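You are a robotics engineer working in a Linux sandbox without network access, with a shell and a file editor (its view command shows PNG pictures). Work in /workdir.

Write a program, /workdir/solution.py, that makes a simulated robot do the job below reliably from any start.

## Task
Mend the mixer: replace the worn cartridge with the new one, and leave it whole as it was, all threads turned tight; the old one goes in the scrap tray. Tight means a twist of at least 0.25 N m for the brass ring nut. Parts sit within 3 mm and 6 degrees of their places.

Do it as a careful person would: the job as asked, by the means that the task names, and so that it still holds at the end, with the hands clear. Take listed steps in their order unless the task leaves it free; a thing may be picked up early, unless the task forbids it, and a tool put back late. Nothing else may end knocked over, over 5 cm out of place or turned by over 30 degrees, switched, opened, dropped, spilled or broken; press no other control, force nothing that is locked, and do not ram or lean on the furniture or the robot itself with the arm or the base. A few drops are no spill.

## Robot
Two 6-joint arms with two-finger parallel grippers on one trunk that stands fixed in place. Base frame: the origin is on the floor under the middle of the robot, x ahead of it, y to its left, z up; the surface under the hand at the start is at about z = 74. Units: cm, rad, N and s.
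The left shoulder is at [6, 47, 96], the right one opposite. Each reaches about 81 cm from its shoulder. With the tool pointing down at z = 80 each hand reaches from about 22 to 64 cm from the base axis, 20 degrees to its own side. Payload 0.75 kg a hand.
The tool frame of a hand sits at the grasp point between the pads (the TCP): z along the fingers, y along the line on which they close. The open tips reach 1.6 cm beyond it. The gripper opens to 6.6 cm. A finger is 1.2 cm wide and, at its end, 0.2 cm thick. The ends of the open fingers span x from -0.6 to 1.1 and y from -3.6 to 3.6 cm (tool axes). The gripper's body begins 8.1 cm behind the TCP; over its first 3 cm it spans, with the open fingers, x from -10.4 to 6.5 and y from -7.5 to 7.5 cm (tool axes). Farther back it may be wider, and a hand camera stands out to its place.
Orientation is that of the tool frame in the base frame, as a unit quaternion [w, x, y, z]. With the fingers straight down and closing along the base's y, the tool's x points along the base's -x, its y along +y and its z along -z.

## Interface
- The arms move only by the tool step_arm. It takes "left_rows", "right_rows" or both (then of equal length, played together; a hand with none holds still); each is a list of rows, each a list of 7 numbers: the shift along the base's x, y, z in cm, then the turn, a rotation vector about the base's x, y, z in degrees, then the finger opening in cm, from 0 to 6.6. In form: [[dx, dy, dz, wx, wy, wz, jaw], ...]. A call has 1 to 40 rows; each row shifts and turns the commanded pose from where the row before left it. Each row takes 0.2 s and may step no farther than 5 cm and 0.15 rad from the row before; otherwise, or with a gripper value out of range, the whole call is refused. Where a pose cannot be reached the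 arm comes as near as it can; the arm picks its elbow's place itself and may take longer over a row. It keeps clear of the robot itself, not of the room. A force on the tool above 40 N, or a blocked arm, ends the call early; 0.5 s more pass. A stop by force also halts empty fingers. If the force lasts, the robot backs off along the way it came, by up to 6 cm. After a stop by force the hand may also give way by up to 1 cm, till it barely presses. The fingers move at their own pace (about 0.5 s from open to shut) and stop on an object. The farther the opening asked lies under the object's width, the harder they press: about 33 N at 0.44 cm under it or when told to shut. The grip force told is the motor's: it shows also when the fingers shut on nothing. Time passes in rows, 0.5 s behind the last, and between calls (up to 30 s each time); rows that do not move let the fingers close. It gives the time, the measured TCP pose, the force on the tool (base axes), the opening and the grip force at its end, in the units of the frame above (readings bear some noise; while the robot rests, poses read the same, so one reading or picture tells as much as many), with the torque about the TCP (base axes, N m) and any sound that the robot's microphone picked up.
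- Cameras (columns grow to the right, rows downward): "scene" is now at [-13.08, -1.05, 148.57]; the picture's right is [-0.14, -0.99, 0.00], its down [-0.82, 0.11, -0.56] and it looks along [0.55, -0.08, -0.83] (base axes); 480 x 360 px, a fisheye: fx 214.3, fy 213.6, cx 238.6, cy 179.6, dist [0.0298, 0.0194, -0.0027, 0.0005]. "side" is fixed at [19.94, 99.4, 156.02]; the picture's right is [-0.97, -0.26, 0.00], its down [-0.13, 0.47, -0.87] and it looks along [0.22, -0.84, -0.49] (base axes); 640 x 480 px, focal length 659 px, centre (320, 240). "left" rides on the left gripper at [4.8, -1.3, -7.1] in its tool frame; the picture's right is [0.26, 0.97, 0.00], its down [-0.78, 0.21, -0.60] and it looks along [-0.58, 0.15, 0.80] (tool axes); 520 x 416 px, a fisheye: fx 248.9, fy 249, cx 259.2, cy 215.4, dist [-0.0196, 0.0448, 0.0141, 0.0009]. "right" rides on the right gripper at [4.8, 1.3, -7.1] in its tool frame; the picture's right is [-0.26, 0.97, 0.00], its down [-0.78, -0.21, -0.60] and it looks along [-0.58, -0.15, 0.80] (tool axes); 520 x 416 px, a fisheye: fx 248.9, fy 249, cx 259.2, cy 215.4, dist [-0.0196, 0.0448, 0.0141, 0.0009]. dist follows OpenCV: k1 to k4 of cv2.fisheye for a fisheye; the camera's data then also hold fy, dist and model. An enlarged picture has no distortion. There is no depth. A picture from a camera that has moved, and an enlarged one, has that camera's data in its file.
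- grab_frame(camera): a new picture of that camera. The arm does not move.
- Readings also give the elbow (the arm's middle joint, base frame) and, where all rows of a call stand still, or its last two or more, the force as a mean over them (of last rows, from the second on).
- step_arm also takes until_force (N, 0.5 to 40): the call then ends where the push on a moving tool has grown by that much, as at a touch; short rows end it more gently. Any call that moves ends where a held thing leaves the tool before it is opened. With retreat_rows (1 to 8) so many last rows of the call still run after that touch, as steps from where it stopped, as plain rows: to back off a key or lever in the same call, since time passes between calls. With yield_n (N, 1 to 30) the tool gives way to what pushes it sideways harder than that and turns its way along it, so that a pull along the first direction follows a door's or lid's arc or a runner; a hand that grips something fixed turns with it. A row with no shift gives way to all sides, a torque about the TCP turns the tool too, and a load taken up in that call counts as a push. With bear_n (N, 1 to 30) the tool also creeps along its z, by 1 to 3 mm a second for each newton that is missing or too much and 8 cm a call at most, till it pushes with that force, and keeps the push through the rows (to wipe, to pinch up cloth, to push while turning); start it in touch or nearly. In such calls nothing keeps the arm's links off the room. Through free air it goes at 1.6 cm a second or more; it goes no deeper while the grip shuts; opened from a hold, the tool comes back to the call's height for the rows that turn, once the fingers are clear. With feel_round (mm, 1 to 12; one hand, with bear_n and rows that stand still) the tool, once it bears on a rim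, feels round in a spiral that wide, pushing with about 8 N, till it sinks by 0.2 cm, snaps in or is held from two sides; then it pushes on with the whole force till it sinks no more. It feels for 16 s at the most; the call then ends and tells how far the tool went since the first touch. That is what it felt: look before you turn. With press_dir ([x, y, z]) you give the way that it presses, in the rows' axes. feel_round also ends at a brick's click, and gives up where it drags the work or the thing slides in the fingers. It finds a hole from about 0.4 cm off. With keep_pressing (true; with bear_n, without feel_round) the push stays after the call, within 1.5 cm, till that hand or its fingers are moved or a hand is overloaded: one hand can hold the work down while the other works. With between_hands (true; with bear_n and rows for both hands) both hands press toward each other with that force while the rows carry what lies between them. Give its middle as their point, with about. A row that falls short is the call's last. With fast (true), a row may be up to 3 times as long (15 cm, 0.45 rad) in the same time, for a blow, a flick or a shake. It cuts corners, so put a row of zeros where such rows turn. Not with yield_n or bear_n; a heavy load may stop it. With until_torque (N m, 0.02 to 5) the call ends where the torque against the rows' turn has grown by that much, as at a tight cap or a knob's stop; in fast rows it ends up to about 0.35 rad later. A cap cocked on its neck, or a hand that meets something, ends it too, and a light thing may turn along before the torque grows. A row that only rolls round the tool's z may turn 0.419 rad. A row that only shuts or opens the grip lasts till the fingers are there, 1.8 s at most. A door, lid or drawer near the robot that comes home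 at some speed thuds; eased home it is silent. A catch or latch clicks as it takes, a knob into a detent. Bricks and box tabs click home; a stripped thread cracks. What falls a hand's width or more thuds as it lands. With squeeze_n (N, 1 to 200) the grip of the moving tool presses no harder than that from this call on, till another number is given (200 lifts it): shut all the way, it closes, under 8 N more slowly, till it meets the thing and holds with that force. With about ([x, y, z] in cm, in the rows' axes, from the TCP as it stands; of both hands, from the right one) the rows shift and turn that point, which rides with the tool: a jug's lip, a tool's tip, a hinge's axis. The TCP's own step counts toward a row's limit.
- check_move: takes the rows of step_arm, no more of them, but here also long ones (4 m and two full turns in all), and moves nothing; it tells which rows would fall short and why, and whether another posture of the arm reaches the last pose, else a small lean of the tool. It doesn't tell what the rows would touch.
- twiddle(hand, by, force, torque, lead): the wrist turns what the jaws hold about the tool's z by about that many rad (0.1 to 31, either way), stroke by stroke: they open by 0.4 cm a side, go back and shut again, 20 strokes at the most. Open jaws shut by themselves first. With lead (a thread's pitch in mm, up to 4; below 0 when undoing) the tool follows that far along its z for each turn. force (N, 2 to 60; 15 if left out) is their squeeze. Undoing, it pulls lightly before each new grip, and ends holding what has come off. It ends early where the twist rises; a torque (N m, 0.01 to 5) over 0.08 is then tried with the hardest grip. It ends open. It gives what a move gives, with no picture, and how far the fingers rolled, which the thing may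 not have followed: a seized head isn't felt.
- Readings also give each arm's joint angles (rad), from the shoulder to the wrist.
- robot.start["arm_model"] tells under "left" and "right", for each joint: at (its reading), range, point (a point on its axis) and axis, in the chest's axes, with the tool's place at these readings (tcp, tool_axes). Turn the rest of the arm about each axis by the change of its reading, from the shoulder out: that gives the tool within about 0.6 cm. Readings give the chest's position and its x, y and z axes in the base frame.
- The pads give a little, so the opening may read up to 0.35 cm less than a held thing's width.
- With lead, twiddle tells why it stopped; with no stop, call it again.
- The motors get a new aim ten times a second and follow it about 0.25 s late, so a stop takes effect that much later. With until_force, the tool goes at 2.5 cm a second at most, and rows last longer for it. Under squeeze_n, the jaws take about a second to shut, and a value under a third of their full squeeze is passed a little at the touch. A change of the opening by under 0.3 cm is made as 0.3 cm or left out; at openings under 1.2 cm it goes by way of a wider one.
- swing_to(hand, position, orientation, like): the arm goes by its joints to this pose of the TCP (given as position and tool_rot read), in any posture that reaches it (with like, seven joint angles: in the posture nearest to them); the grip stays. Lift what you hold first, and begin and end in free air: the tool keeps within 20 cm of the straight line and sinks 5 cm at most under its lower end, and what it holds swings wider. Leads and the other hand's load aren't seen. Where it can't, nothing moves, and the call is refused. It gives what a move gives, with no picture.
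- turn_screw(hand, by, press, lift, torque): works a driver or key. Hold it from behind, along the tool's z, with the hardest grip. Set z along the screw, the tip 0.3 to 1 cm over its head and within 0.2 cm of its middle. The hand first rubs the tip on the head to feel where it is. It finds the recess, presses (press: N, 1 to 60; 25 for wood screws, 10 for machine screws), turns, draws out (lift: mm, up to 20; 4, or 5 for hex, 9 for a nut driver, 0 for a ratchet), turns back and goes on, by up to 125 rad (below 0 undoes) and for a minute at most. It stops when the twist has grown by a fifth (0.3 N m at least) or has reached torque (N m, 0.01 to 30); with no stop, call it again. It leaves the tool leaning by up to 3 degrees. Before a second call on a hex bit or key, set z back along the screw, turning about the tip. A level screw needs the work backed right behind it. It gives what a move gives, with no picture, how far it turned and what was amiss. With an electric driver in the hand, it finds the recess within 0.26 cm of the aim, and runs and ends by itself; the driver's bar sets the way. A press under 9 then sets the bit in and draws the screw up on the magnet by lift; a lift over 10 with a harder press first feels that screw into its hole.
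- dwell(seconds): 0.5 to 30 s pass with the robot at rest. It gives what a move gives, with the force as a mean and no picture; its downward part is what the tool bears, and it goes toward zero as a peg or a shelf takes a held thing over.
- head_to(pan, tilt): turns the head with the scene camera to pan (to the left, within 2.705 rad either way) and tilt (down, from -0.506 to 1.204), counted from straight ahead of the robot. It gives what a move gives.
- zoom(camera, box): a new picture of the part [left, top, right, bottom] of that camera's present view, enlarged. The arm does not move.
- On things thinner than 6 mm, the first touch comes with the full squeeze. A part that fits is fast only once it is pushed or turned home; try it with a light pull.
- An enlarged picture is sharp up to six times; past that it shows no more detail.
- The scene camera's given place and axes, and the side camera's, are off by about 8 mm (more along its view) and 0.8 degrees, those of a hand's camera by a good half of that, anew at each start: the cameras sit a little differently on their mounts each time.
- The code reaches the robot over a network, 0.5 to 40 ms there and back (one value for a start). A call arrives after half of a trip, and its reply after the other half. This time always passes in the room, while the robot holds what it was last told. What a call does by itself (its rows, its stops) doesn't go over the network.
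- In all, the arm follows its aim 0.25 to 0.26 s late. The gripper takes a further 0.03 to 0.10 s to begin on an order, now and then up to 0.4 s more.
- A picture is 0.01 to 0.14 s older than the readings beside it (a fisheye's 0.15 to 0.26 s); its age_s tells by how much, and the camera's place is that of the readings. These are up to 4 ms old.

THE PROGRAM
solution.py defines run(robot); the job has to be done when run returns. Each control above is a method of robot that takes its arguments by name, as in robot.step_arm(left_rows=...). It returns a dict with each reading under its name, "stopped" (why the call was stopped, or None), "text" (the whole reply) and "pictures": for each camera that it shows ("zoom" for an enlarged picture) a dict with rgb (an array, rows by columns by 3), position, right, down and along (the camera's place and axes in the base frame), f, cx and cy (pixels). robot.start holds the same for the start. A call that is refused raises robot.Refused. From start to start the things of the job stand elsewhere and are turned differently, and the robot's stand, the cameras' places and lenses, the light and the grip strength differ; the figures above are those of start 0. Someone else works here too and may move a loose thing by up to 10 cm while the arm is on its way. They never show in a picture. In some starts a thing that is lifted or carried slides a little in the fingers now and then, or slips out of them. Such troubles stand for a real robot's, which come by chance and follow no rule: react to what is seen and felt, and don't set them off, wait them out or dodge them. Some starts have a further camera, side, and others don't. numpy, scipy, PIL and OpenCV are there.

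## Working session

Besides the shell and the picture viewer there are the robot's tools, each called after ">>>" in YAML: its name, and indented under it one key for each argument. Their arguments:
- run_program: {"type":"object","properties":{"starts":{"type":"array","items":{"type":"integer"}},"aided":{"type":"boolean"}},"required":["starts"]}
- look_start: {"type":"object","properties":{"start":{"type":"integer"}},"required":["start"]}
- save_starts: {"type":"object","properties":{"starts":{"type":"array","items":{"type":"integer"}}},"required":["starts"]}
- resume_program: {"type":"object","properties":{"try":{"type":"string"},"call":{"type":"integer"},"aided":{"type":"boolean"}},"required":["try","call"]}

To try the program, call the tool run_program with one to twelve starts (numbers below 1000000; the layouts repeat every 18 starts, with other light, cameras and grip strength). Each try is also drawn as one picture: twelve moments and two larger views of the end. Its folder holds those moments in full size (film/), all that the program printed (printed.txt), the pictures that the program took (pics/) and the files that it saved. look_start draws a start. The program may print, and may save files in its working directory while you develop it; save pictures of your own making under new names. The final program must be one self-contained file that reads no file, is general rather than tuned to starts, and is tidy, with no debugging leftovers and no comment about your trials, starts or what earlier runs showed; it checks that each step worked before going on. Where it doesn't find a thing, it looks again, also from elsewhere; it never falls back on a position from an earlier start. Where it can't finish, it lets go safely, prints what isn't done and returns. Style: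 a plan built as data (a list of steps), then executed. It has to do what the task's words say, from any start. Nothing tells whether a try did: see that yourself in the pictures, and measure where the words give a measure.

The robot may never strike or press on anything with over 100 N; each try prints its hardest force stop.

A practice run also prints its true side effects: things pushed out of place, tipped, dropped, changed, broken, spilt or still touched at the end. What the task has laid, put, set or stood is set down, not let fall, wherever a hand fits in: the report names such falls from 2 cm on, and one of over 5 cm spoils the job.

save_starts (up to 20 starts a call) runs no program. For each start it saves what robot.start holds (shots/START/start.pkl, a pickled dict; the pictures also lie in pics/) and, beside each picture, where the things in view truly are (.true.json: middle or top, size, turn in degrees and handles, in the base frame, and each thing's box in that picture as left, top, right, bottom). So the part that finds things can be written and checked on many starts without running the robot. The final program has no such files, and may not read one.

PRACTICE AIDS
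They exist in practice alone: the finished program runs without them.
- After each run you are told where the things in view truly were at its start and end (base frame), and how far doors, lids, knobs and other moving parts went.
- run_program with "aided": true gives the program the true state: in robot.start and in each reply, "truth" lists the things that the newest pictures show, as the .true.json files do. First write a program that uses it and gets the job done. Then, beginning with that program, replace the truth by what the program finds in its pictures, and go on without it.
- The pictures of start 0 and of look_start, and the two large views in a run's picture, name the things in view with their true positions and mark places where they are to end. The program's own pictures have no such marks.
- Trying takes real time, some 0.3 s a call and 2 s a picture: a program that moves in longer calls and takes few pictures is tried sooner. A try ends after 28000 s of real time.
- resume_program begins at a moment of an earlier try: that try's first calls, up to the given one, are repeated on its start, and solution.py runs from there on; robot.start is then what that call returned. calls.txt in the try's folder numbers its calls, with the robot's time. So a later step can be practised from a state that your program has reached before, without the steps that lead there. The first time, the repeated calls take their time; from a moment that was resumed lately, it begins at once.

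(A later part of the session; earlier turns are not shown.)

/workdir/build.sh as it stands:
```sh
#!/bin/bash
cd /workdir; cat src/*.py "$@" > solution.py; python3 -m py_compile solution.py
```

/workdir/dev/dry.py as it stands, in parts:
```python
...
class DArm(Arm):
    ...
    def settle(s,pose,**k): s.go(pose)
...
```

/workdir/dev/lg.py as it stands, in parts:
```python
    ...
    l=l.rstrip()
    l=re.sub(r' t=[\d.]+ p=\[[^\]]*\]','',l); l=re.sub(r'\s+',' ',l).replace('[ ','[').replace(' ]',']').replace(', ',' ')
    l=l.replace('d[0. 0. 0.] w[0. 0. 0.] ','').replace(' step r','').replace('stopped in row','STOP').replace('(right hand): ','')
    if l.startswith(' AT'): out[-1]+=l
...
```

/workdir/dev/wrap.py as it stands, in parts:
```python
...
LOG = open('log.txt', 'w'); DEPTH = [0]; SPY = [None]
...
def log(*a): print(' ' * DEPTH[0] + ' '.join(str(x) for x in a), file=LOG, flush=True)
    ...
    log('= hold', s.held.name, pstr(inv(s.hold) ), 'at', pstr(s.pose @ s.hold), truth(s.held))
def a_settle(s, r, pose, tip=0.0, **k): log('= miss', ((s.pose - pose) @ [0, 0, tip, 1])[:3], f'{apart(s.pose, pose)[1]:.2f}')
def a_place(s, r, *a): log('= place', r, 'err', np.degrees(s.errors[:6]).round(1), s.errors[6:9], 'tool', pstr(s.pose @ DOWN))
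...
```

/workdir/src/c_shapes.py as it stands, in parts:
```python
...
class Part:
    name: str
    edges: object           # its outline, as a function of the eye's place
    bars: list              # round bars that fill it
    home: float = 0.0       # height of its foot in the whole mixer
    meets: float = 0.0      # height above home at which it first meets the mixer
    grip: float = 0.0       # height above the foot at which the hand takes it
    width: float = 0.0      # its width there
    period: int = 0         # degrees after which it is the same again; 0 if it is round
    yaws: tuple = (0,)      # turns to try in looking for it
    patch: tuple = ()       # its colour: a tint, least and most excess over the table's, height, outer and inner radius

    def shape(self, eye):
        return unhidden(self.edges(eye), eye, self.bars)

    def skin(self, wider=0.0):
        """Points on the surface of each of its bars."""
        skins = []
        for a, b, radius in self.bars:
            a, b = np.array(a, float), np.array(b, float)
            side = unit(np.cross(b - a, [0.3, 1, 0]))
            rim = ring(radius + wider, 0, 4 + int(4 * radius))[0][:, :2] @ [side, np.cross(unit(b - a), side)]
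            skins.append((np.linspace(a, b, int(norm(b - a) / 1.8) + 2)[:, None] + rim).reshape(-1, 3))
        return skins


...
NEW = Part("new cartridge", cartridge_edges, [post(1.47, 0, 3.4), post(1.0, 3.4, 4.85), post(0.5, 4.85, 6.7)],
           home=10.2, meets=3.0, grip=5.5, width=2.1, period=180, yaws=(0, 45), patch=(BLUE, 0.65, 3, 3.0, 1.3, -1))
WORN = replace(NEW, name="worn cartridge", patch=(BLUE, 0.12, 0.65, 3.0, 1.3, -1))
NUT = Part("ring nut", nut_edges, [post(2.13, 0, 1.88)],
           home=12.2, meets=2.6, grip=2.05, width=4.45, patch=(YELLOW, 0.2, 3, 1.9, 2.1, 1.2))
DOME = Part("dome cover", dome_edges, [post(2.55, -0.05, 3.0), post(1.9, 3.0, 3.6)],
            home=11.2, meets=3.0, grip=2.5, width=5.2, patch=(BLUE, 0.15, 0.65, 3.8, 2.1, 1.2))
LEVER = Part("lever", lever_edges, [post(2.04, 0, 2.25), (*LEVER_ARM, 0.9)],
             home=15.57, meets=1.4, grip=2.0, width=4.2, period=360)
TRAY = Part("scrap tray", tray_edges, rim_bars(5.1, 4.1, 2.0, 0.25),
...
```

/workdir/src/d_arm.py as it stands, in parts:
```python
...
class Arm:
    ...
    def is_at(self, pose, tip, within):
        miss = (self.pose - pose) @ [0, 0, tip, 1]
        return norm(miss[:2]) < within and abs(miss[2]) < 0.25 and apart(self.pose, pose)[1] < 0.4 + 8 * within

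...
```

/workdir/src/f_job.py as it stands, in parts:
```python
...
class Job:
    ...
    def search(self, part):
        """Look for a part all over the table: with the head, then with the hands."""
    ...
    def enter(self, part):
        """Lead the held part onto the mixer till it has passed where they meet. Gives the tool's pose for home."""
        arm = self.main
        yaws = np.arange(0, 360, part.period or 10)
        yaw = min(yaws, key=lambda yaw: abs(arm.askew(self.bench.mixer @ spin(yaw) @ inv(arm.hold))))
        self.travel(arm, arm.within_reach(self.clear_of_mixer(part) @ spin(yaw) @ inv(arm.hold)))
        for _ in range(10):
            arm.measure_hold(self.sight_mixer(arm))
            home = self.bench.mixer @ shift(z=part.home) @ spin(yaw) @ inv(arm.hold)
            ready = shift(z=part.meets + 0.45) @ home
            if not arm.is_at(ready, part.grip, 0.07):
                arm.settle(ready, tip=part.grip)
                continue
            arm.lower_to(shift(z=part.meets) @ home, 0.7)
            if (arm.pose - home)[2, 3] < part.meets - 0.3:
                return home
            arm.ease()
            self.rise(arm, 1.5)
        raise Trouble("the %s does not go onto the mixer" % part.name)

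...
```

```bash
cd /workdir && cat > dev/s.sh <<'E'
#!/bin/bash
# s.sh LOG FROM TO [pattern] : compact excerpt between call numbers
python3 - "$@" <<'P'
import sys,re
f,a,b=sys.argv[1],int(sys.argv[2]),int(sys.argv[3]); pat=sys.argv[4] if len(sys.argv)>4 else '.'
n=0
for l in open(f if f.endswith('txt') else f+'/log.txt'):
    m=re.match(r' *(#|fit v)(\d+)',l) or re.search(r'(@)(\d+)',l)
    if m: n=int(m.group(2))
    if a<=n<=b and re.search(pat,l) and not re.match(r' *#\d+ dwel gap=\S+ *$',l):
        l=re.sub(r'\s+',' ',l.strip()).replace('[ ','[').replace(' ]',']').replace(', ',' ').replace('d[0. 0. 0.] ','').replace('w[0. 0. 0.] ','')
        l=re.sub(r' t=[\d.]+ p=\[[^\]]*\]','',l); print(l[:260])
P
E
chmod +x dev/s.sh; dev/s.sh runs/035_start14 326 400 '^ *(#|= z|> |!!)' | grep -v 'n2 \|rise\|let_go' | cut -c1-150| tail -62; dev/s.sh runs/035_start14 400 700 '====|!!|= hold|= miss|heard|= z'
```

```text
#326 r n3 d[-0.53 1. 5.23] w[2.6 -1.8 1.7] F=[0.7 0.4 -8.4] Tz=0.02 gap=4.32 gf=27.8
#327 r n9 d[0.66 -0.86 -4.97] w[-2.3 1.7 -1.6] F=[-2.1 0.0 3.3] Tz=0.02 gap=4.32 gf=27.9
#328 r n12 d[-0.14 -0.02 -0.16] w[-0.5 0.3 -0.] F=[1.6 1.4 4.5] Tz=-0.02 gap=4.32 gf=27.9
#329 r n12 d[0.06 -0.06 0.05] w[0. 0.1 -0.1] F=[1.1 1.7 5.2] Tz=-0.04 gap=4.32 gf=28.3
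#330 r n12 d[-0.02 -0.02 -0.01] w[-0.1 0.1 0.1] F=[1.8 1.6 4.7] Tz=-0.02 gap=4.32 gf=28.0
#331 r n12 d[0.04 -0.11 -0.05] w[0.1 -0.1 0.] F=[2.8 1.8 4.6] Tz=-0.04 gap=4.32 gf=27.6
#332 r n12 d[0.03 0.05 0.07] w[-0.1 0.1 0.1] F=[1.7 2.1 4.7] Tz=-0.02 gap=4.32 gf=28.1
#333 r n12 d[0.05 0.01 0.04] w[-0.1 0.1 -0.] F=[2.0 1.7 4.2] Tz=-0.04 gap=4.32 gf=27.8
> sight_mixer right @333
> settle right [43.01 -21.24 91.31] z[0.2 -0.1] yaw -149.4 tip=2.05 @338
#339 r n3 d[-0.5 0.92 5.17] w[2.6 -2.2 1.5] F=[0.1 0.3 -7.8] Tz=-0.02 gap=4.32 gf=28.3
#340 r n9 d[0.72 -0.83 -4.93] w[-2.3 1.7 -1.6] F=[1.8 1.3 3.9] Tz=-0.01 gap=4.32 gf=28.4
#341 r n12 d[-0.24 -0.19 -0.19] w[-0.1 0.4 -0.] F=[-2.2 -0.9 1.1] Tz=0.02 gap=4.32 gf=27.8
#342 r n12 d[-0.05 0.12 0.11] w[-0. -0. 0.2] F=[1.5 2.3 5.3] Tz=-0.04 gap=4.32 gf=28.0
#343 r n12 d[0.08 -0.07 -0.01] w[0. 0.1 -0.1] F=[1.6 0.9 4.0] Tz=0.02 gap=4.32 gf=27.7
#344 r n12 d[0. -0.02 0.02] w[-0. -0. 0.1] F=[2.1 2.1 4.8] Tz=-0.02 gap=4.32 gf=27.8
#345 r n12 d[0.06 -0.03 0.09] w[-0.1 0.1 -0.2] F=[-1.8 -1.9 1.8] Tz=-0.03 gap=4.32 gf=28.2
#346 r n12 d[0.05 -0. 0.05] w[0.1 -0.1 0.1] F=[-2.4 -1.6 1.7] Tz=0.01 gap=4.32 gf=28.1
> sight_mixer right @346
> settle right [43.01 -21.25 91.29] z[0.2 -0.] yaw -149.4 tip=2.05 @350
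#351 r n3 d[-0.63 0.87 4.98] w[2.3 -1.8 1.6] F=[1.0 -0.3 -8.0] Tz=0.02 gap=4.32 gf=27.8
#352 r n9 d[0.56 -0.89 -4.91] w[-2.3 1.6 -1.7] F=[1.9 1.2 5.1] Tz=-0.05 gap=4.32 gf=27.6
#353 r n12 d[-0.02 0.05 -0.13] w[-0.3 0.2 0.2] F=[2.2 0.2 4.3] Tz=0.0 gap=4.32 gf=28.5
#354 r n12 d[-0.07 -0.1 0.07] w[0.1 0.1 0.1] F=[2.0 2.0 4.3] Tz=-0.01 gap=4.32 gf=28.2
> sight_mixer right @354
= z 90.27 strain 0.11 [42.75 -21.41 88.21] z[-0.2 0.] yaw -44.5
#360 r n3 d[0.02 0. -1.66] w[-0. -0. -0.] F=[1.2 1.2 8.0] Tz=0.0 gap=4.32 gf=27.8
= z 88.71 strain 0.20 [42.88 -21.39 86.65] z[-0.1 0.1] yaw -44.5
#362 r n7 d[0.11 0.09 5.36] w[1. -1.4 0.1] F=[0.5 1.1 -8.2] Tz=0.0 gap=6.59 gf=0.0
> screw_home @362
> reach_for right ring nut pad=0 @362
> travel right [42.84 -21.35 94.3] z[0. 0.] yaw -150.0 6.60 @362
#363 r n4 d[-0.11 0.12 1.95] w[0.4 -0.2 -0.6] F=[-1.2 -1.3 -6.9] Tz=0.0 gap=6.59 gf=0.1
> sight_mixer right @363
> settle right [42.84 -21.35 91.7] z[0. 0.] yaw -150.0 within=0.08 @368
#369 r n1 d[-0.82 0.51 0.8] w[0.9 -0.1 -0.2] F=[9.0 6.6 -3.2] Tz=0.04 gap=6.59 gf=0.1
#370 r n9 d[0.75 -0.83 -5.1] w[-2.4 1.7 0.2] F=[0.7 1.7 4.8] Tz=-0.06 gap=6.59 gf=0.1
#371 r n12 d[-0.1 0.07 0.05] w[0.1 0.3 0.2] F=[2.2 0.8 5.2] Tz=0.0 gap=6.59 gf=0.0
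#372 r n12 d[-0.08 -0.02 -0.03] w[-0. 0. -0.3] F=[-0.7 -0.7 4.1] Tz=-0.05 gap=6.59 gf=0.0
> sight_mixer right @372
> settle right [42.84 -21.35 91.7] z[0. 0.] yaw -150.0 within=0.08 @375
#376 r n3 d[-0.43 0.87 5.22] w[2.6 -2.3 0.3] F=[2.1 0.5 -7.0] Tz=0.0 gap=6.59 gf=0.0
#377 r n9 d[0.64 -0.83 -5.11] w[-2.3 1.8 0.1] F=[0.9 1.2 5.5] Tz=-0.04 gap=6.59 gf=0.0
#378 r n12 d[-0.06 -0.08 -0.06] w[-0.3 0.4 -0.3] F=[1.0 0.7 4.2] Tz=-0.09 gap=6.59 gf=0.1
#379 r n12 d[-0.12 0.04 0.05] w[-0. 0.1 0.2] F=[2.2 1.8 4.7] Tz=-0.08 gap=6.59 gf=0.2
> sight_mixer right @379
#384 r n5 d[0.03 0.01 -2.91] w[-0. -0. -0.1] F=[1.3 1.8 4.5] Tz=-0.04 gap=6.59 gf=0.0
= z 88.79 strain 0.09
#385 r n7 w[2.5 0.2 124.1] F=[-10.9 -7.2 -0.8] Tz=0.01 gap=6.59 gf=0.0
#387 r n1 d[0. 0. -0.3] w[-0. -0. -0.] F=[1.0 0.3 4.0] Tz=-0.04 gap=4.39 gf=27.9
= z 88.44 strain 0.38
#388 r n25 w[-4.8 -0.5 -240.] {'until_torque': 0.3} F=[-6.1 -4.5 0.8] Tz=-0.03 gap=4.32 gf=26.2
#390 r n13 w[4.9 0.5 240.9] F=[-8.8 -5.6 -0.5] Tz=-0.08 gap=6.05 gf=0.0
#392 r n1 d[0. 0. -0.3] w[-0. -0. -0.] F=[-1.8 0.2 1.7] Tz=-0.01 gap=4.32 gf=27.7
= z 88.03 strain 0.68
#393 r n25 w[-4.8 -0.5 -240.] {'until_torque': 0.3} F=[-1.7 -1.9 -0.9] Tz=0.06 gap=4.32 gf=27.8
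#395 r n12 w[4.8 0.5 239.9] F=[-4.3 -3.3 0.9] Tz=0.0 gap=6.01 gf=0.1
#397 r n25 w[-4.8 -0.5 -240.] {'until_torque': 0.3} F=[-4.7 -3.5 0.4] Tz=0.05 gap=4.32 gf=26.5
#399 r n13 w[4.8 0.5 240.1] F=[-8.7 -5.4 0.4] Tz=-0.07 gap=6.01 gf=0.1
==== 10 press the dome cover on @421 t=675.7
= miss [-0.03 -0.06 0.03] 0.23
= z 76.55 strain 0.05
= hold dome cover [0.14 0.24 2.48] z[-0.5 -0.1] yaw -120.0 at [31.07 -14.05 77.66] z[-0.6 0.3] yaw 0.3 <true#442 [30.1 -14.6 79.7] foot 77.6 yaw -16.0 tilt 1>
= hold dome cover [0.16 0.24 2.52] z[-0.4 -0.1] yaw -120.0 at [43.14 -20.97 92.87] z[-0.5 0.3] yaw -25.1 <true#447 [42.3 -21.5 94.9] foot 92.8 yaw -41.0 tilt 1>
= miss [0. 0.03 0.08] 0.39
= hold dome cover [0.14 0.23 2.54] z[-0.2 0.3] yaw -120.0 at [42.79 -21.4 88.57] z[0.4 0.1] yaw -24.3 <true#457 [42.0 -21.9 90.6] foot 88.6 yaw -41.0 tilt 0>
= miss [0. 0.07 0.15] 0.07
= hold dome cover [0.14 0.23 3.13] z[0.3 0.6] yaw -120.0 at [42.8 -21.28 88.17] z[0.6 0.] yaw -24.3 <true#468 [42.0 -21.8 90.2] foot 88.2 yaw -43.0 tilt 1>
= miss [-0.02 -0.01 -0.08] 0.24
= hold dome cover [0.11 0.19 3.5] z[0.9 1.6] yaw -120.0 at [42.75 -21.37 88.17] z[1.3 0.8] yaw -24.6 <true#478 [42.0 -21.9 90.2] foot 88.1 yaw -44.0 tilt 1>
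= miss [-0. 0.02 -0.01] 0.49
= hold dome cover [0.12 0.2 3.51] z[1. 1.6] yaw -120.0 at [42.8 -21.33 88.61] z[0.4 0.2] yaw -24.9 <true#488 [42.0 -21.9 90.7] foot 88.7 yaw -44.0 tilt 0>
= z 91.14 strain 0.13 [42.82 -21.32 87.63] z[0.3 0.1] yaw -24.8
= z 88.70 strain 0.29 [42.84 -21.39 85.19] z[0.1 0.] yaw -24.7
= z 88.68 strain 0.67 [42.89 -21.37 85.17] z[-0.1 -0.1] yaw -24.7
#492 r n1 d[-0.01 -0.01 -0.39] w[-0. -0. -0.] F=[1.3 0.4 19.0] Tz=0.03 gap=5.0 gf=27.1 heard: snap
= z 88.61 strain 1.00 [42.88 -21.42 85.1] z[-0.3 -0.2] yaw -24.7
= z 88.62 strain 0.01 [42.83 -21.43 85.11] z[0. -0.1] yaw -24.7
==== 11 press the lever on @501 t=800.4
= miss [0. 0.06 -0.17] 0.05
= z 76.17 strain 0.17
= hold lever [0.44 -0.01 2.04] z[0.1 -0.3] yaw 178.9 at [30.83 -33.23 77.55] z[-0.3 -0.2] yaw -88.6 <true#524 [30.1 -37.2 79.4] foot 77.5 yaw -89.0 tilt 0>
= hold lever [0.43 0.02 2.07] z[0.1 -0.3] yaw 179.1 at [43.33 -21.04 91.67] z[1.4 -1.4] yaw -33.5 <true#530 [45.2 -23.6 93.4] foot 91.4 yaw -34.0 tilt 2>
= miss [-0.02 0.03 0.09] 0.32
= hold lever [0.43 -0.01 2.06] z[1.1 -0.3] yaw 176.5 at [42.79 -21.32 91.44] z[0.7 -0.4] yaw -31.8 <true#537 [44.7 -23.7 93.3] foot 91.3 yaw -32.0 tilt 1>
= miss [-0.04 0.07 -0.01] 0.13
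= hold lever [0.43 -0.01 2.06] z[1.1 -0.2] yaw 176.6 at [42.78 -21.22 91.31] z[-0. 0.] yaw -34.7 <true#549 [44.5 -23.8 93.2] foot 91.2 yaw -35.0 tilt 0>
= miss [-0.02 -0.01 0.06] 0.12
= hold lever [0.43 -0.02 2.06] z[1.1 -0.2] yaw 176.5 at [42.79 -21.4 91.36] z[0. 0.2] yaw -34.5 <true#561 [44.6 -24.0 93.2] foot 91.3 yaw -35.0 tilt 0>
= miss [0.05 -0.02 -0.12] 0.06
= hold lever [0.41 -0.04 2.05] z[1.7 -0.4] yaw 172.2 at [42.88 -21.38 91.29] z[0.4 -0.3] yaw -30.2 <true#572 [44.8 -23.7 93.1] foot 91.2 yaw -30.0 tilt 1>
= miss [-0. -0.04 0.15] 0.37
= hold lever [0.36 -0.04 2.05] z[5.1 -1.] yaw 170.2 at [42.78 -21.32 91.56] z[2.3 -2.4] yaw -32.4 <true#583 [44.7 -23.9 93.2] foot 91.0 yaw -33.0 tilt 3>
= miss [0.01 0. 0.03] 0.33
= hold lever [0.35 -0.05 2.04] z[5.1 -1.] yaw 170.2 at [42.85 -21.33 91.37] z[-0.1 0.] yaw -34.2 <true#595 [44.6 -23.9 93.3] foot 91.3 yaw -34.0 tilt 0>
= z 92.49 strain 0.18 [42.88 -21.21 90.45] z[-0.3 -0.2] yaw -34.2
= z 91.66 strain 0.34 [42.87 -21.19 89.61] z[-0. -0.2] yaw -34.1
= z 91.65 strain 0.74 [42.92 -21.17 89.61] z[-0.4 -0.4] yaw -34.0
#599 r n1 d[-0.01 -0.01 -0.39] w[-0. -0. -0.] F=[1.9 0.6 16.9] Tz=0.02 gap=4.03 gf=26.8 heard: snap
= z 91.54 strain 1.03 [42.93 -21.2 89.5] z[-0.6 -0.4] yaw -34.3
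= z 91.54 strain -0.00 [42.91 -21.21 89.5] z[-0.5 -0.3] yaw -34.3
==== 12 take the hands away @608 t=984.1
==== end @609 t=988.8
```

```bash
cd /workdir && grep -E '^ *#(25[3-9]|26[0-4]|45[8-9]|46[0-9]|47[0-8]|53[1-7]|56[2-9]|57[0-9]|58[0-3]) ' runs/035_start14/log.txt | sed -E 's/ +/ /g; s/\[ /[/g; s/ \]/]/g; s/ w\[[^]]*\]//' | cut -c1-150;  grep -E '^ *#(40[0-9]|41[0-9]) ' runs/035_start14/log.txt | sed -E 's/ +/ /g; s/\[ /[/g; s/ \]/]/g; s/ p=[^F]*/ /' | cut -c1-250; head -5 runs/035_start14/calls.txt; ls runs/035_start14 | grep -v '^v\|^ck'
```

```text
 #253 r n3 d[-0.65 0.78 4.04] t=397.2 p=[41.79, -21.4, 97.44] F=[1.4, -0.4, -7.5] Tz=-0.02 gap=1.94 gf=28.1 
 #254 r n9 d[0.62 -0.76 -5.41] t=399.5 p=[42.34, -21.61, 93.81] F=[1.7, 1.7, 4.7] Tz=-0.03 gap=1.94 gf=28.3 
 #255 r n12 d[-0.14 -0.2 -0.43] t=402.4 p=[42.26, -21.9, 93.41] F=[2.1, 1.3, 4.6] Tz=-0.06 gap=1.94 gf=27.9 
 #256 r n12 d[-0.07 0.06 -0.07] t=405.4 p=[42.24, -21.86, 93.12] F=[1.0, 1.3, 4.8] Tz=-0.05 gap=1.94 gf=27.9 
 #257 r n12 d[-0.03 0.02 0.13] t=408.3 p=[42.13, -21.83, 93.28] F=[2.0, 1.7, 5.0] Tz=-0.06 gap=1.94 gf=27.9 
 #258 r n12 d[0.03 -0. 0.03] t=411.2 p=[42.12, -21.91, 93.37] F=[1.6, 1.2, 4.5] Tz=-0.02 gap=1.94 gf=28.0 
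 #259 r n12 d[0.04 0.05 -0.02] t=414.1 p=[42.19, -21.9, 93.27] F=[0.6, 0.9, 4.6] Tz=-0.05 gap=1.94 gf=28.3 
 #260 r n12 d[-0. 0.04 0.04] t=417.1 p=[42.36, -21.7, 93.25] F=[2.1, 1.6, 4.0] Tz=-0.06 gap=1.94 gf=28.3 
 #261 dwel gap=1.94,6.59 
 #262 dwel gap=1.94,6.59 
 #458 r n3 d[0.63 -0.56 4.93] t=728.3 p=[42.33, -22.44, 94.4] F=[0.4, 0.7, -7.4] Tz=-0.02 gap=5.04 gf=27.5 
 #459 r n9 d[-0.54 0.76 -4.64] t=730.7 p=[42.29, -21.8, 91.56] F=[1.1, 0.9, 4.7] Tz=0.04 gap=5.04 gf=27.7 
 #460 r n12 d[-0.16 -0.11 -0.21] t=733.6 p=[42.14, -21.81, 91.23] F=[-0.3, -0.6, 4.2] Tz=0.03 gap=5.04 gf=28.3 
 #461 r n12 d[-0.02 -0.1 0.09] t=736.6 p=[42.1, -21.98, 91.49] F=[1.9, 0.8, 4.9] Tz=0.03 gap=5.04 gf=28.1 
 #462 r n12 d[0.01 0.03 -0.1] t=739.5 p=[42.24, -21.86, 91.39] F=[0.9, 0.9, 5.3] Tz=0.0 gap=5.04 gf=29.0 
 #463 r n12 d[-0.08 -0.04 -0.04] t=742.4 p=[42.05, -21.9, 91.19] F=[2.5, 0.9, 4.7] Tz=0.06 gap=5.04 gf=27.3 
 #464 r n12 d[0.04 -0.01 0.08] t=745.4 p=[42.2, -22.0, 91.3] F=[-0.6, -0.6, 2.9] Tz=0.0 gap=5.0 gf=26.8 
 #465 r n12 d[-0.05 0.05 0.02] t=748.3 p=[42.12, -21.85, 91.48] F=[0.4, -0.7, 3.3] Tz=-0.03 gap=5.0 gf=26.9 
 #466 dwel gap=5.0,6.59 
 #469 r n3 d[0.66 -0.76 5.54] t=751.3 p=[42.5, -22.52, 95.39] F=[0.8, 0.6, -8.1] Tz=0.0 gap=5.0 gf=27.5 
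 #470 r n9 d[-0.72 0.79 -4.98] t=753.6 p=[42.07, -21.8, 91.98] F=[0.5, -0.2, 3.8] Tz=-0.03 gap=5.0 gf=27.3 
 #471 r n12 d[0.04 -0.11 -0.05] t=756.6 p=[42.08, -22.0, 91.98] F=[1.7, 2.5, 5.5] Tz=0.05 gap=5.0 gf=26.9 
 #472 r n12 d[0.03 0.07 -0.05] t=759.5 p=[42.12, -21.87, 91.88] F=[1.6, 0.3, 5.8] Tz=0.03 gap=5.0 gf=27.8 
 #473 r n12 d[-0. -0.03 0.03] t=762.4 p=[42.1, -21.96, 92.04] F=[2.3, 1.3, 4.7] Tz=-0.05 gap=5.0 gf=26.7 
 #474 r n12 d[0.01 0.02 -0.07] t=765.4 p=[42.1, -21.93, 91.84] F=[1.5, -0.4, 4.3] Tz=0.0 gap=5.0 gf=27.3 
 #475 dwel gap=5.0,6.59 
 #476 dwel gap=5.0,6.59 
 #531 r n2 d[-0.18 -0.34 3.92] t=846.0 p=[42.48, -22.51, 96.13] F=[1.3, 0.4, -8.8] Tz=-0.01 gap=4.07 gf=27.9 
 #532 r n10 d[-0.29 0.04 -4.1] t=848.5 p=[42.29, -22.5, 93.75] F=[1.8, 0.5, 3.9] Tz=0.0 gap=4.07 gf=27.7 
 #533 r n12 d[-0.03 0.07 -0.14] t=851.5 p=[42.22, -22.39, 93.68] F=[2.3, 1.3, 4.7] Tz=-0.01 gap=4.07 gf=28.1 
 #534 dwel gap=4.07,6.59 
 #535 dwel gap=4.07,6.59 
 #562 r n3 d[0.29 -0.25 5.35] t=903.1 p=[42.42, -22.76, 97.06] F=[0.8, 0.7, -7.9] Tz=-0.02 gap=4.07 gf=27.9 
 #563 r n9 d[-0.3 0.37 -5.02] t=905.4 p=[42.2, -22.43, 93.84] F=[2.2, 0.9, 4.2] Tz=0.01 gap=4.07 gf=27.9 
 #564 r n12 d[0.01 -0.03 -0.25] t=908.4 p=[42.15, -22.35, 93.65] F=[1.8, 0.0, 5.6] Tz=0.03 gap=4.07 gf=28.2 
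 #565 r n12 d[0.06 -0.1 -0.08] t=911.3 p=[42.38, -22.47, 93.67] F=[2.2, 1.4, 5.4] Tz=-0.01 gap=4.07 gf=28.2 
 #566 r n12 d[-0.1 0. -0.07] t=914.2 p=[42.19, -22.5, 93.56] F=[1.3, 0.8, 3.9] Tz=0.0 gap=4.07 gf=27.6 
 #567 r n12 d[0.02 0.02 -0.] t=917.2 p=[42.17, -22.5, 93.68] F=[2.3, 1.6, 5.3] Tz=-0.05 gap=4.07 gf=27.6 
 #568 r n12 d[0.03 0.02 -0.07] t=920.1 p=[42.27, -22.48, 93.62] F=[1.6, 0.5, 5.1] Tz=-0.02 gap=4.03 gf=27.1 
 #569 r n12 d[-0.03 0.01 -0.04] t=923.0 p=[42.26, -22.48, 93.44] F=[0.7, 1.7, 4.4] Tz=-0.02 gap=4.03 gf=27.1 
 #570 dwel gap=4.03,6.59 
 #573 r n3 d[0.23 -0.3 5.3] t=926.2 p=[42.21, -22.78, 97.16] F=[0.5, 0.7, -8.6] Tz=0.0 gap=4.03 gf=27.0 
 #574 r n9 d[-0.25 0.33 -5.15] t=928.6 p=[42.22, -22.7, 93.81] F=[1.8, 1.7, 4.2] Tz=0.0 gap=4.03 gf=27.1 
 #575 r n12 d[-0.04 0.2 -0.24] t=931.6 p=[42.14, -22.35, 93.46] F=[0.7, 0.4, 4.1] Tz=-0.06 gap=4.03 gf=27.4 
 #576 r n12 d[0.03 -0.11 0.07] t=934.5 p=[42.25, -22.43, 93.66] F=[2.3, 1.0, 3.0] Tz=-0.02 gap=4.03 gf=27.6 
 #577 r n12 d[-0.05 -0.03 -0.07] t=937.4 p=[42.23, -22.5, 93.62] F=[1.4, 0.1, 4.5] Tz=-0.02 gap=4.03 gf=27.0 
 #578 r n12 d[-0.03 0.01 -0.05] t=940.4 p=[42.1, -22.55, 93.55] F=[0.5, 0.5, 3.8] Tz=-0.03 gap=4.03 gf=27.0 
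 #579 r n12 d[0.05 0.05 -0.01] t=943.3 p=[42.09, -22.44, 93.46] F=[0.9, -0.7, 4.1] Tz=0.01 gap=4.03 gf=27.0 
 #580 r n12 d[0.05 -0.02 0.05] t=946.2 p=[42.16, -22.51, 93.68] F=[1.9, 1.2, 4.6] Tz=-0.02 gap=4.03 gf=27.5 
 #581 dwel gap=4.03,6.59 
 #400 r n2 d[0. 0. 0.] w[0. 0. 0.] t=646.4 F=[-2.8, -1.4, -0.6] Tz=0.04 gap=4.36 gf=28.8 
 #401 r n25 d[0. 0. 0.] w[-4.8 -0.5 -240.] {'until_torque': 0.3} t=652.0 F=[-6.7, -5.6, -1.0] Tz=0.07 gap=4.32 gf=27.1 
 #402 r n2 d[0. 0. 0.] w[0. 0. 0.] t=653.1 F=[-3.4, -3.0, -0.2] Tz=0.05 gap=6.05 gf=0.1 
 #403 r n12 d[0. 0. 0.] w[4.8 0.5 239.8] t=656.1 F=[-10.4, -7.6, 0.2] Tz=0.01 gap=6.05 gf=0.0 
 #404 r n2 d[0. 0. 0.] w[0. 0. 0.] t=657.7 F=[-3.8, -1.0, -0.1] Tz=-0.02 gap=4.39 gf=28.4 
 #405 r n25 d[0. 0. 0.] w[-4.8 -0.5 -240.] {'until_torque': 0.3} t=662.2 F=[-4.9, -2.3, 0.5] Tz=-0.44 gap=4.32 gf=25.6 stopped in row 18 (right hand): the torque grew by the amount asked; the commanded pose is now the measured one
 #406 r n1 d[0. 0. 0.] w[-0. 0. -1.5] t=662.9 F=[-6.2, -3.8, 0.0] Tz=-0.21 gap=4.32 gf=25.8 
 #407 r n1 d[0. 0. 0.] w[-0. 0. -1.5] t=663.6 F=[-5.4, -3.2, -0.4] Tz=-0.03 gap=4.32 gf=25.8 
 #408 r n1 d[0. 0. 0.] w[-0. 0. -1.5] t=664.4 F=[-5.8, -4.9, 0.0] Tz=0.22 gap=4.32 gf=26.4 
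 #409 r n1 d[0. 0. 0.] w[-0. 0. -1.5] t=665.1 F=[-4.1, -4.3, -0.1] Tz=0.45 gap=4.32 gf=26.0 
 #410 r n1 d[0. 0. 0.] w[-0. 0. -1.5] t=665.8 F=[1.3, -1.6, 1.0] Tz=0.55 gap=4.32 gf=25.9 
 #411 r n1 d[0. 0. 0.] w[-0. 0. -1.5] t=666.5 F=[-0.6, -1.8, 0.1] Tz=0.65 gap=4.32 gf=25.7 
 #412 r n2 d[0. 0. 0.] w[0. 0. 0.] t=667.7 F=[-5.3, -4.4, -2.2] Tz=-0.05 gap=6.01 gf=0.1 
 #413 r n2 d[0. 0. 0.] w[0.5 -0.2 38.7] t=668.6 F=[-1.0, -0.6, -1.3] Tz=0.08 gap=6.01 gf=0.1 
 #414 r n2 d[0. 0. 0.] w[0. 0. 0.] t=669.7 F=[-4.8, -4.1, 0.4] Tz=-0.04 gap=6.59 gf=0.0 
 #415 r n5 d[0.03 0.05 4.78] w[0.4 -0.5 0.1] t=671.3 F=[0.5, -0.6, -7.3] Tz=0.0 gap=6.59 gf=0.0 
 #416 dwel gap=6.59,6.59 
 #417 dwel gap=6.59,6.59 
 #418 dwel gap=6.59,6.59 
 #419 dwel gap=6.59,6.59 
1 1.7 s step_arm
2 3.0 s step_arm
3 4.3 s head_to
4 5.4 s dwell
5 5.4 s grab_frame
calls.txt
film
film.png
log.txt
pics
printed.txt
solution.py
```

```bash
cd /workdir && python3 - <<'E'
p='src/c_shapes.py'; s=open(p).read()
s=s.replace("""    grip: float = 0.0  ""","""    play: float = 0.0       # how far off the axis it may be there
    grip: float = 0.0  """)
s=s.replace("home=10.2, meets=3.0, grip=5.5,","home=10.2, meets=3.0, play=0.09, grip=5.4,")
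s=s.replace("home=12.2, meets=2.6,","home=12.2, meets=2.6, play=0.15,")
s=s.replace("home=11.2, meets=3.0, grip=2.5,","home=11.2, meets=3.0, play=0.1, grip=2.2,")
s=s.replace("home=15.57, meets=1.4,","home=15.57, meets=1.4, play=0.08,")
open(p,'w').write(s)
p='src/f_job.py'; s=open(p).read()
s=s.replace("""            if not arm.is_at(ready, part.grip, 0.07):
                arm.settle(ready, tip=part.grip)
""","""            if not arm.is_at(ready, part.grip, part.play):
                arm.settle(ready, part.grip, 0.7 * part.play)
""")
open(p,'w').write(s)
E
./build.sh dev/wrap.py
```

```text
(no output)
```

>>> run_program:
  starts: [0,1,3,7,9,10]
  aided: true

```text
start 0: the program ran to its end; ended at 448 s after 286 calls; force stops 0; side effects: mixer cartridge is still touched; picture: runs/036_start0/film.png
truly, at the start (base frame, cm): new cartridge middle [54.9, -2.7, 77.4], turned 103.0 degrees; dome cover middle [42.0, -17.0, 87.2], turned -125.0 degrees; mixer lever middle [44.6, -18.8, 91.4], turned -125.0 degrees; scrap tray top [35.1, -5.5, 74.4], turned -173.0 degrees; scrap tray middle [35.1, -5.5, 75.2], turned -173.0 degrees
truly, at the end (base frame, cm): new cartridge middle [42.0, -17.0, 91.1], turned 54.0 degrees; brass ring nut middle [31.1, 4.3, 75.0], turned 12.0 degrees; dome cover middle [28.8, -18.5, 76.0], turned 1.0 degrees; mixer lever middle [30.3, -30.4, 75.9], turned -149.0 degrees; worn cartridge middle [35.8, -5.3, 77.8], turned -120.0 degrees; scrap tray top [35.1, -5.5, 74.4], turned -173.0 degrees; scrap tray middle [35.1, -5.5, 75.2], turned -173.0 degrees; fork grid middle [63.5, -45.5, 75.3], turned 0.0 degrees; tap leaflet middle [75.7, 4.4, 87.3], turned -104.0 degrees; ring burr middle [56.0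, 59.5, 75.0], turned -90.0 degrees
olution.py", line 1534, in attempt
    step(job, *things)
    ~~~~^^^^^^^^^^^^^^
  File "solution.py", line 1601, in g
    r = f(s, *a, **k)
  File "solution.py", line 1483, in put_on
    home = self.enter(part)
  File "solution.py", line 1601, in g
    r = f(s, *a, **k)
  File "solution.py", line 1405, in enter
    arm.settle(ready, part.grip, 0.7 * part.play)
    ~~~~~~~~~~^^^^^^^^^^^^^^^^^^^^^^^^^^^^^^^^^^^
  File "solution.py", line 1602, in g
    if after: after(s, r, *a, **k)
              ~~~~~^^^^^^^^^^^^^^^
TypeError: a_settle() takes from 3 to 4 positional arguments but 5 were given

start 1: the program ran to its end; ended at 599 s after 362 calls; force stops 0; side effects: mixer cartridge is still touched; picture: runs/036_start1/film.png
truly, at the start (base frame, cm): new cartridge middle [39.6, 12.3, 77.4], turned 63.0 degrees; dome cover middle [37.0, -7.0, 87.2], turned -125.0 degrees; mixer lever middle [39.6, -8.8, 91.4], turned -125.0 degrees; scrap tray top [44.2, 25.9, 74.4], turned -67.0 degrees; scrap tray middle [44.2, 25.9, 75.2], turned -67.0 degrees; tap leaflet middle [68.6, 21.0, 87.3], turned -76.0 degrees
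truly, at the end (base frame, cm): new cartridge middle [37.2, -6.9, 91.0], turned 54.0 degrees; brass ring nut middle [35.0, -19.9, 75.0], turned 120.0 degrees; dome cover middle [29.0, 3.1, 76.0], turned -60.0 degrees; mixer lever middle [27.6, -22.3, 75.9], turned -134.0 degrees; worn cartridge middle [44.2, 25.8, 77.8], turned -30.0 degrees; scrap tray top [44.2, 25.9, 74.4], turned -67.0 degrees; scrap tray middle [44.2, 25.9, 75.2], turned -67.0 degrees; fork grid middle [58.5, -35.5, 75.3], turned 0.0 degrees; tap leaflet middle [68.6, 21.0, 87.3], turned -76.0 degrees; dome nut middle [51.0, 62.0, 75.0], turned 90.0 degrees
take the ring nut off: the fingers did not close on the ring nut
olution.py", line 1534, in attempt
    step(job, *things)
    ~~~~^^^^^^^^^^^^^^
  File "solution.py", line 1601, in g
    r = f(s, *a, **k)
  File "solution.py", line 1483, in put_on
    home = self.enter(part)
  File "solution.py", line 1601, in g
    r = f(s, *a, **k)
  File "solution.py", line 1405, in enter
    arm.settle(ready, part.grip, 0.7 * part.play)
    ~~~~~~~~~~^^^^^^^^^^^^^^^^^^^^^^^^^^^^^^^^^^^
  File "solution.py", line 1602, in g
    if after: after(s, r, *a, **k)
              ~~~~~^^^^^^^^^^^^^^^
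TypeError: a_settle() takes from 3 to 4 positional arguments but 5 were given

start 3: the program ran to its end; ended at 530 s after 313 calls; force stops 2, the hardest at 41 N; side effects: mixer lever on the floor; picture: runs/036_start3/film.png
truly, at the start (base frame, cm): new cartridge middle [39.1, 6.5, 77.4], turned -81.0 degrees; dome cover middle [47.0, -12.0, 87.2], turned -125.0 degrees; mixer lever middle [49.6, -13.8, 91.4], turned -125.0 degrees; scrap tray top [55.6, 17.9, 74.4], turned 94.0 degrees; scrap tray middle [55.6, 17.9, 75.2], turned 94.0 degrees
truly, at the end (base frame, cm): new cartridge middle [39.1, 6.5, 77.4], turned -81.0 degrees; brass ring nut middle [47.0, -12.0, 87.6], turned 163.0 degrees; dome cover middle [35.6, -22.5, 76.0], turned -120.0 degrees; mixer lever middle [72.4, -48.7, 1.6], turned -11.0 degrees; worn cartridge middle [47.0, -12.0, 87.6], turned -126.0 degrees; scrap tray top [55.6, 17.9, 74.4], turned 94.0 degrees
take the lever off: the lever slipped out of the hand
take the lever off: the lever is not seen
take the lever off: the lever is not seen
take the ring nut off: the fingers did not close on the ring nut
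take the ring nut off: the fingers did not close on the ring nut
take the ring nut off: the right arm was stopped: stopped in row 6 (right hand): the force on the tool passed its limit at 41 N (the readings are from after the stop); the commanded pose is now the measured one
take the ring nut off: the right arm was stopped: stopped in row 10 (right hand): the force on the tool passed its limit at 40 N (the readings are from after the stop); the commanded pose is now the measured one
Not done: take the ring nut off; put the worn cartridge in the scrap tray; put the new cartridge in; screw the ring nut on; press the dome cover on; press the lever on

start 7: the program ran to its end; ended at 420 s after 248 calls; force stops 0; side effects: mixer cartridge is still touched; picture: runs/036_start7/film.png
truly, at the start (base frame, cm): new cartridge middle [28.6, -12.2, 77.4], turned -22.0 degrees; dome cover middle [42.0, -17.0, 87.2], turned -125.0 degrees; mixer lever middle [44.6, -18.8, 91.4], turned -125.0 degrees; scrap tray top [33.5, -1.4, 74.4], turned 113.0 degrees; scrap tray middle [33.5, -1.4, 75.2], turned 113.0 degrees; fork grid middle [63.5, -45.5, 75.3], turned 0.0 degrees; tap leaflet middle [61.6, 16.5, 87.3], turned -91.0 degrees; fork grid middle [63.5, -58.0, 75.3], turned 0.0 degrees
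truly, at the end (base frame, cm): new cartridge middle [42.0, -17.0, 91.4], turned -123.0 degrees; brass ring nut middle [41.2, -29.9, 75.0], turned -132.0 degrees; dome cover middle [44.5, 1.4, 76.0], turned -134.0 degrees; mixer lever middle [30.9, -31.3, 75.9], turned -149.0 degrees; worn cartridge middle [33.7, -1.6, 77.8], turned -116.0 degrees; scrap tray top [33.5, -1.4, 74.4], turned 113.0 degrees; scrap tray middle [33.5, -1.4, 75.2], turned 113.0 degrees; tap leaflet middle [61.6, 16.5, 87.3], turned -91.0 degrees; fork grid middle [63.5, -45.5, 75.3], turned 0.0 degrees
olution.py", line 1534, in attempt
    step(job, *things)
    ~~~~^^^^^^^^^^^^^^
  File "solution.py", line 1601, in g
    r = f(s, *a, **k)
  File "solution.py", line 1483, in put_on
    home = self.enter(part)
  File "solution.py", line 1601, in g
    r = f(s, *a, **k)
  File "solution.py", line 1405, in enter
    arm.settle(ready, part.grip, 0.7 * part.play)
    ~~~~~~~~~~^^^^^^^^^^^^^^^^^^^^^^^^^^^^^^^^^^^
  File "solution.py", line 1602, in g
    if after: after(s, r, *a, **k)
              ~~~~~^^^^^^^^^^^^^^^
TypeError: a_settle() takes from 3 to 4 positional arguments but 5 were given

start 9: the program ran to its end; ended at 684 s after 434 calls; force stops 0; side effects: none; picture: runs/036_start9/film.png
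truly, at the start (base frame, cm): new cartridge middle [47.6, -2.9, 77.4], turned 107.0 degrees; dome cover middle [47.0, -17.0, 87.2], turned -125.0 degrees; mixer lever middle [49.6, -18.8, 91.4], turned -125.0 degrees; scrap tray top [51.5, 9.3, 74.4], turned -88.0 degrees; scrap tray middle [51.5, 9.3, 75.2], turned -88.0 degrees
truly, at the end (base frame, cm): new cartridge middle [47.6, -2.9, 77.4], turned 107.0 degrees; brass ring nut middle [36.2, -1.7, 75.0], turned -5.0 degrees; dome cover middle [35.3, -9.8, 76.0], turned -105.0 degrees; mixer lever middle [36.5, -31.9, 75.9], turned -150.0 degrees; worn cartridge middle [48.6, 8.0, 75.9], turned -3.0 degrees; scrap tray top [51.2, 9.1, 74.4], turned -87.0 degrees
put the worn cartridge in the scrap tray: the worn cartridge slipped out of the hand
put the worn cartridge in the scrap tray: the worn cartridge is not seen
put the worn cartridge in the scrap tray: the worn cartridge is not seen
put the worn cartridge in the scrap tray: the worn cartridge is not seen
Not done: put the worn cartridge in the scrap tray; put the new cartridge in; screw the ring nut on; press the dome cover on; press the lever on

start 10: the program ran to its end; ended at 700 s after 391 calls; force stops 1, the hardest at 50 N; side effects: mixer cartridge is still touched; mixer cartridge does not stay where it was left; picture: runs/036_start10/film.png
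truly, at the start (base frame, cm): new cartridge middle [30.4, -2.9, 77.4], turned -35.0 degrees; dome cover middle [42.0, -7.0, 87.2], turned -125.0 degrees; mixer lever middle [44.6, -8.8, 91.4], turned -125.0 degrees; scrap tray top [33.8, 15.6, 74.4], turned 158.0 degrees; scrap tray middle [33.8, 15.6, 75.2], turned 158.0 degrees
truly, at the end (base frame, cm): new cartridge middle [41.9, -6.8, 91.1], turned -125.0 degrees; brass ring nut middle [28.4, -11.8, 75.0], turned 106.0 degrees; dome cover middle [30.5, 5.9, 76.0], turned -75.0 degrees; mixer lever middle [30.6, -21.1, 75.9], turned -150.0 degrees; worn cartridge middle [34.3, 15.3, 77.8], turned -46.0 degrees; scrap tray top [33.8, 15.6, 74.4], turned 158.0 degrees; scrap tray middle [33.8, 15.6, 75.2], turned 158.0 degrees; fork grid middle [63.5, -35.5, 75.3], turned 0.0 degrees
take the ring nut off: the fingers did not close on the ring nut
take the ring nut off: the right arm was stopped: stopped in row 1 (right hand): the force on the tool passed its limit at 50 N (the readings are from after the stop); the commanded pose is now the measured one
olution.py", line 1534, in attempt
    step(job, *things)
    ~~~~^^^^^^^^^^^^^^
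  File "solution.py", line 1601, in g
    r = f(s, *a, **k)
  File "solution.py", line 1483, in put_on
    home = self.enter(part)
  File "solution.py", line 1601, in g
    r = f(s, *a, **k)
  File "solution.py", line 1405, in enter
    arm.settle(ready, part.grip, 0.7 * part.play)
    ~~~~~~~~~~^^^^^^^^^^^^^^^^^^^^^^^^^^^^^^^^^^^
  File "solution.py", line 1602, in g
    if after: after(s, r, *a, **k)
              ~~~~~^^^^^^^^^^^^^^^
TypeError: a_settle() takes from 3 to 4 positional arguments but 5 were given
```

```bash
cd /workdir; sed -i 's/def a_settle(s, r, pose, tip=0.0, \*\*k)/def a_settle(s, r, pose, tip=0.0, *a, **k)/' dev/wrap.py; for k in 3 9; do echo "--- $k"; grep -n -B14 -A3 -m1 'slipped out' runs/036_start$k/log.txt | sed -E 's/^[0-9]+[-:]//; s/ +/ /g; s/\[ /[/g; s/ \]/]/g' | cut -c1-330; done
```

```text
--- 3
 #43 r n2 d[-0.31 0.62 -3.87] w[-1.5 3.3 -0.2] t=67.2 p=[46.82, -10.9, 94.39] F=[-1.4, -2.5, 2.9] Tz=-0.04 gap=6.59 gf=0.0 
 #44 r n5 d[0.61 -0.84 1.33] w[1.9 -3.5 0.4] t=68.8 p=[47.3, -11.52, 94.27] F=[18.5, 17.2, 3.3] Tz=-0.03 gap=6.59 gf=0.1 
 #45 r n6 d[-0.1 0.08 0.08] w[0. 0.1 0.1] t=70.5 p=[47.03, -11.42, 94.29] F=[19.6, 18.1, 1.2] Tz=-0.08 gap=6.59 gf=0.1 
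 #46 r n6 d[0.14 -0.01 0.07] w[0.2 -0.2 0.3] t=72.2 p=[47.21, -11.4, 94.44] F=[18.6, 18.0, 2.6] Tz=-0.09 gap=6.59 gf=0.1 
 = miss [0.02 0.03 0.07] 0.38
 > sight_mixer right @46
 #47 dwel gap=6.59,6.59 
 fit v48 mixer_shape n355 sc187 sh0.53 d[0.01 -0.03 0.] [-0. 0.1 -0.]
 = place True err [-2.4 -0.8 0.9 2.6 2.3 -4.4] [0.68 1.06 -0.01] tool [48.41 -12.72 94.65] z[-0.3 0.1] yaw -34.0
 #49 r n6 d[0.07 0.07 -3.08] w[0. 0. 0.2] t=75.7 p=[47.33, -11.42, 92.15] F=[11.8, 11.9, 2.5] Tz=0.01 gap=6.59 gf=0.0 
 = z 92.34 strain 0.77
 #50 r n2 d[0. 0. 0.] w[0. 0. 0.] t=77.4 p=[47.21, -11.54, 91.95] F=[9.6, 10.3, 2.6] Tz=-0.06 gap=4.1 gf=32.9 
 > rise right 3.33 pace=0.50 @50
 #51 r n10 d[-0.14 -0.14 4.17] w[0.3 -0.4 -0.2] t=80.4 p=[47.15, -11.59, 95.35] F=[4.9, 4.3, 1.9] Tz=-0.03 gap=0.0 gf=24.7 heard: pop | stopped in row 10 (right hand): the held thing left the tool; the commanded pose is now the measured one
 !! the lever slipped out of the hand
> recover @51
 #52 r n2 d[0. 0. 0.] w[0. 0. 0.] t=81.8 p=[47.15, -11.59, 95.34] F=[4.4, 3.2, 0.4] Tz=0.01 gap=6.59 gf=0.1 heard: thud
 > rise right 5 @52
--- 9
 #231 l n6 d[0.02 0.02 -3.01] w[0. -0.1 0.1] t=386.8 p=[33.79, 3.87, 79.82] F=[0.9, -1.7, 3.9] Tz=-0.09 gap=4.2 gf=0.1 
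 = z 79.51 strain 0.11
 #232 l n2 d[0. 0. 0.] w[0. 0. 0.] t=388.4 p=[33.75, 3.87, 79.73] F=[2.7, -2.9, 6.7] Tz=-0.03 gap=1.95 gf=29.5 
 > rise left 3.50 @232
 #233 l n6 d[0.26 -0.44 5.21] w[-1.5 -0.9 -0.2] t=390.2 p=[33.6, 3.92, 82.91] F=[-0.2, -0.7, -7.9] Tz=-0.01 gap=1.95 gf=30.0 
 #234 dwel gap=4.15,1.95 
 #235 dwel gap=4.15,1.95 
 #236 dwel gap=4.15,1.95 
 #237 dwel gap=4.15,1.95 
 fit v238 worn cartridge n148 sc95 sh0.64 d[-0.02 0.02 -0.03] [-0.2 -0.3 0.6]
 fit v239 worn cartridge n163 sc96 sh0.59 d[-0. -0.01 0.02] [-0.1 0.1 -0.3]
 = hold worn cartridge [-0.13 -0.25 5.43] z[-0.4 0.3] yaw 60.0 at [33.06 3.1 77.43] z[-0.4 -0.5] yaw 60.0 <true#239 [33.8, 4.3, 80.9] foot 77.4 yaw -120.0 tilt 1>
 > travel left [49.7 8.02 85.83] z[-0.4 -0.3] yaw 135.0 @239
 #240 l n18 d[16.69 5.55 3.18] w[-0.3 -0.1 14.2] t=400.4 p=[50.44, 9.01, 86.74] F=[-8.1, 5.9, -1.7] Tz=0.01 gap=0.0 gf=23.5 stopped in row 18 (left hand): the held thing left the tool; the commanded pose is now the measured one
 !! the worn cartridge slipped out of the hand
> recover @240
 #241 l n2 d[0. 0. 0.] w[0. 0. 0.] t=401.7 p=[50.44, 9.01, 86.75] F=[-6.6, 4.9, -0.5] Tz=0.0 gap=6.58 gf=0.1 
 > rise left 5 @241
```

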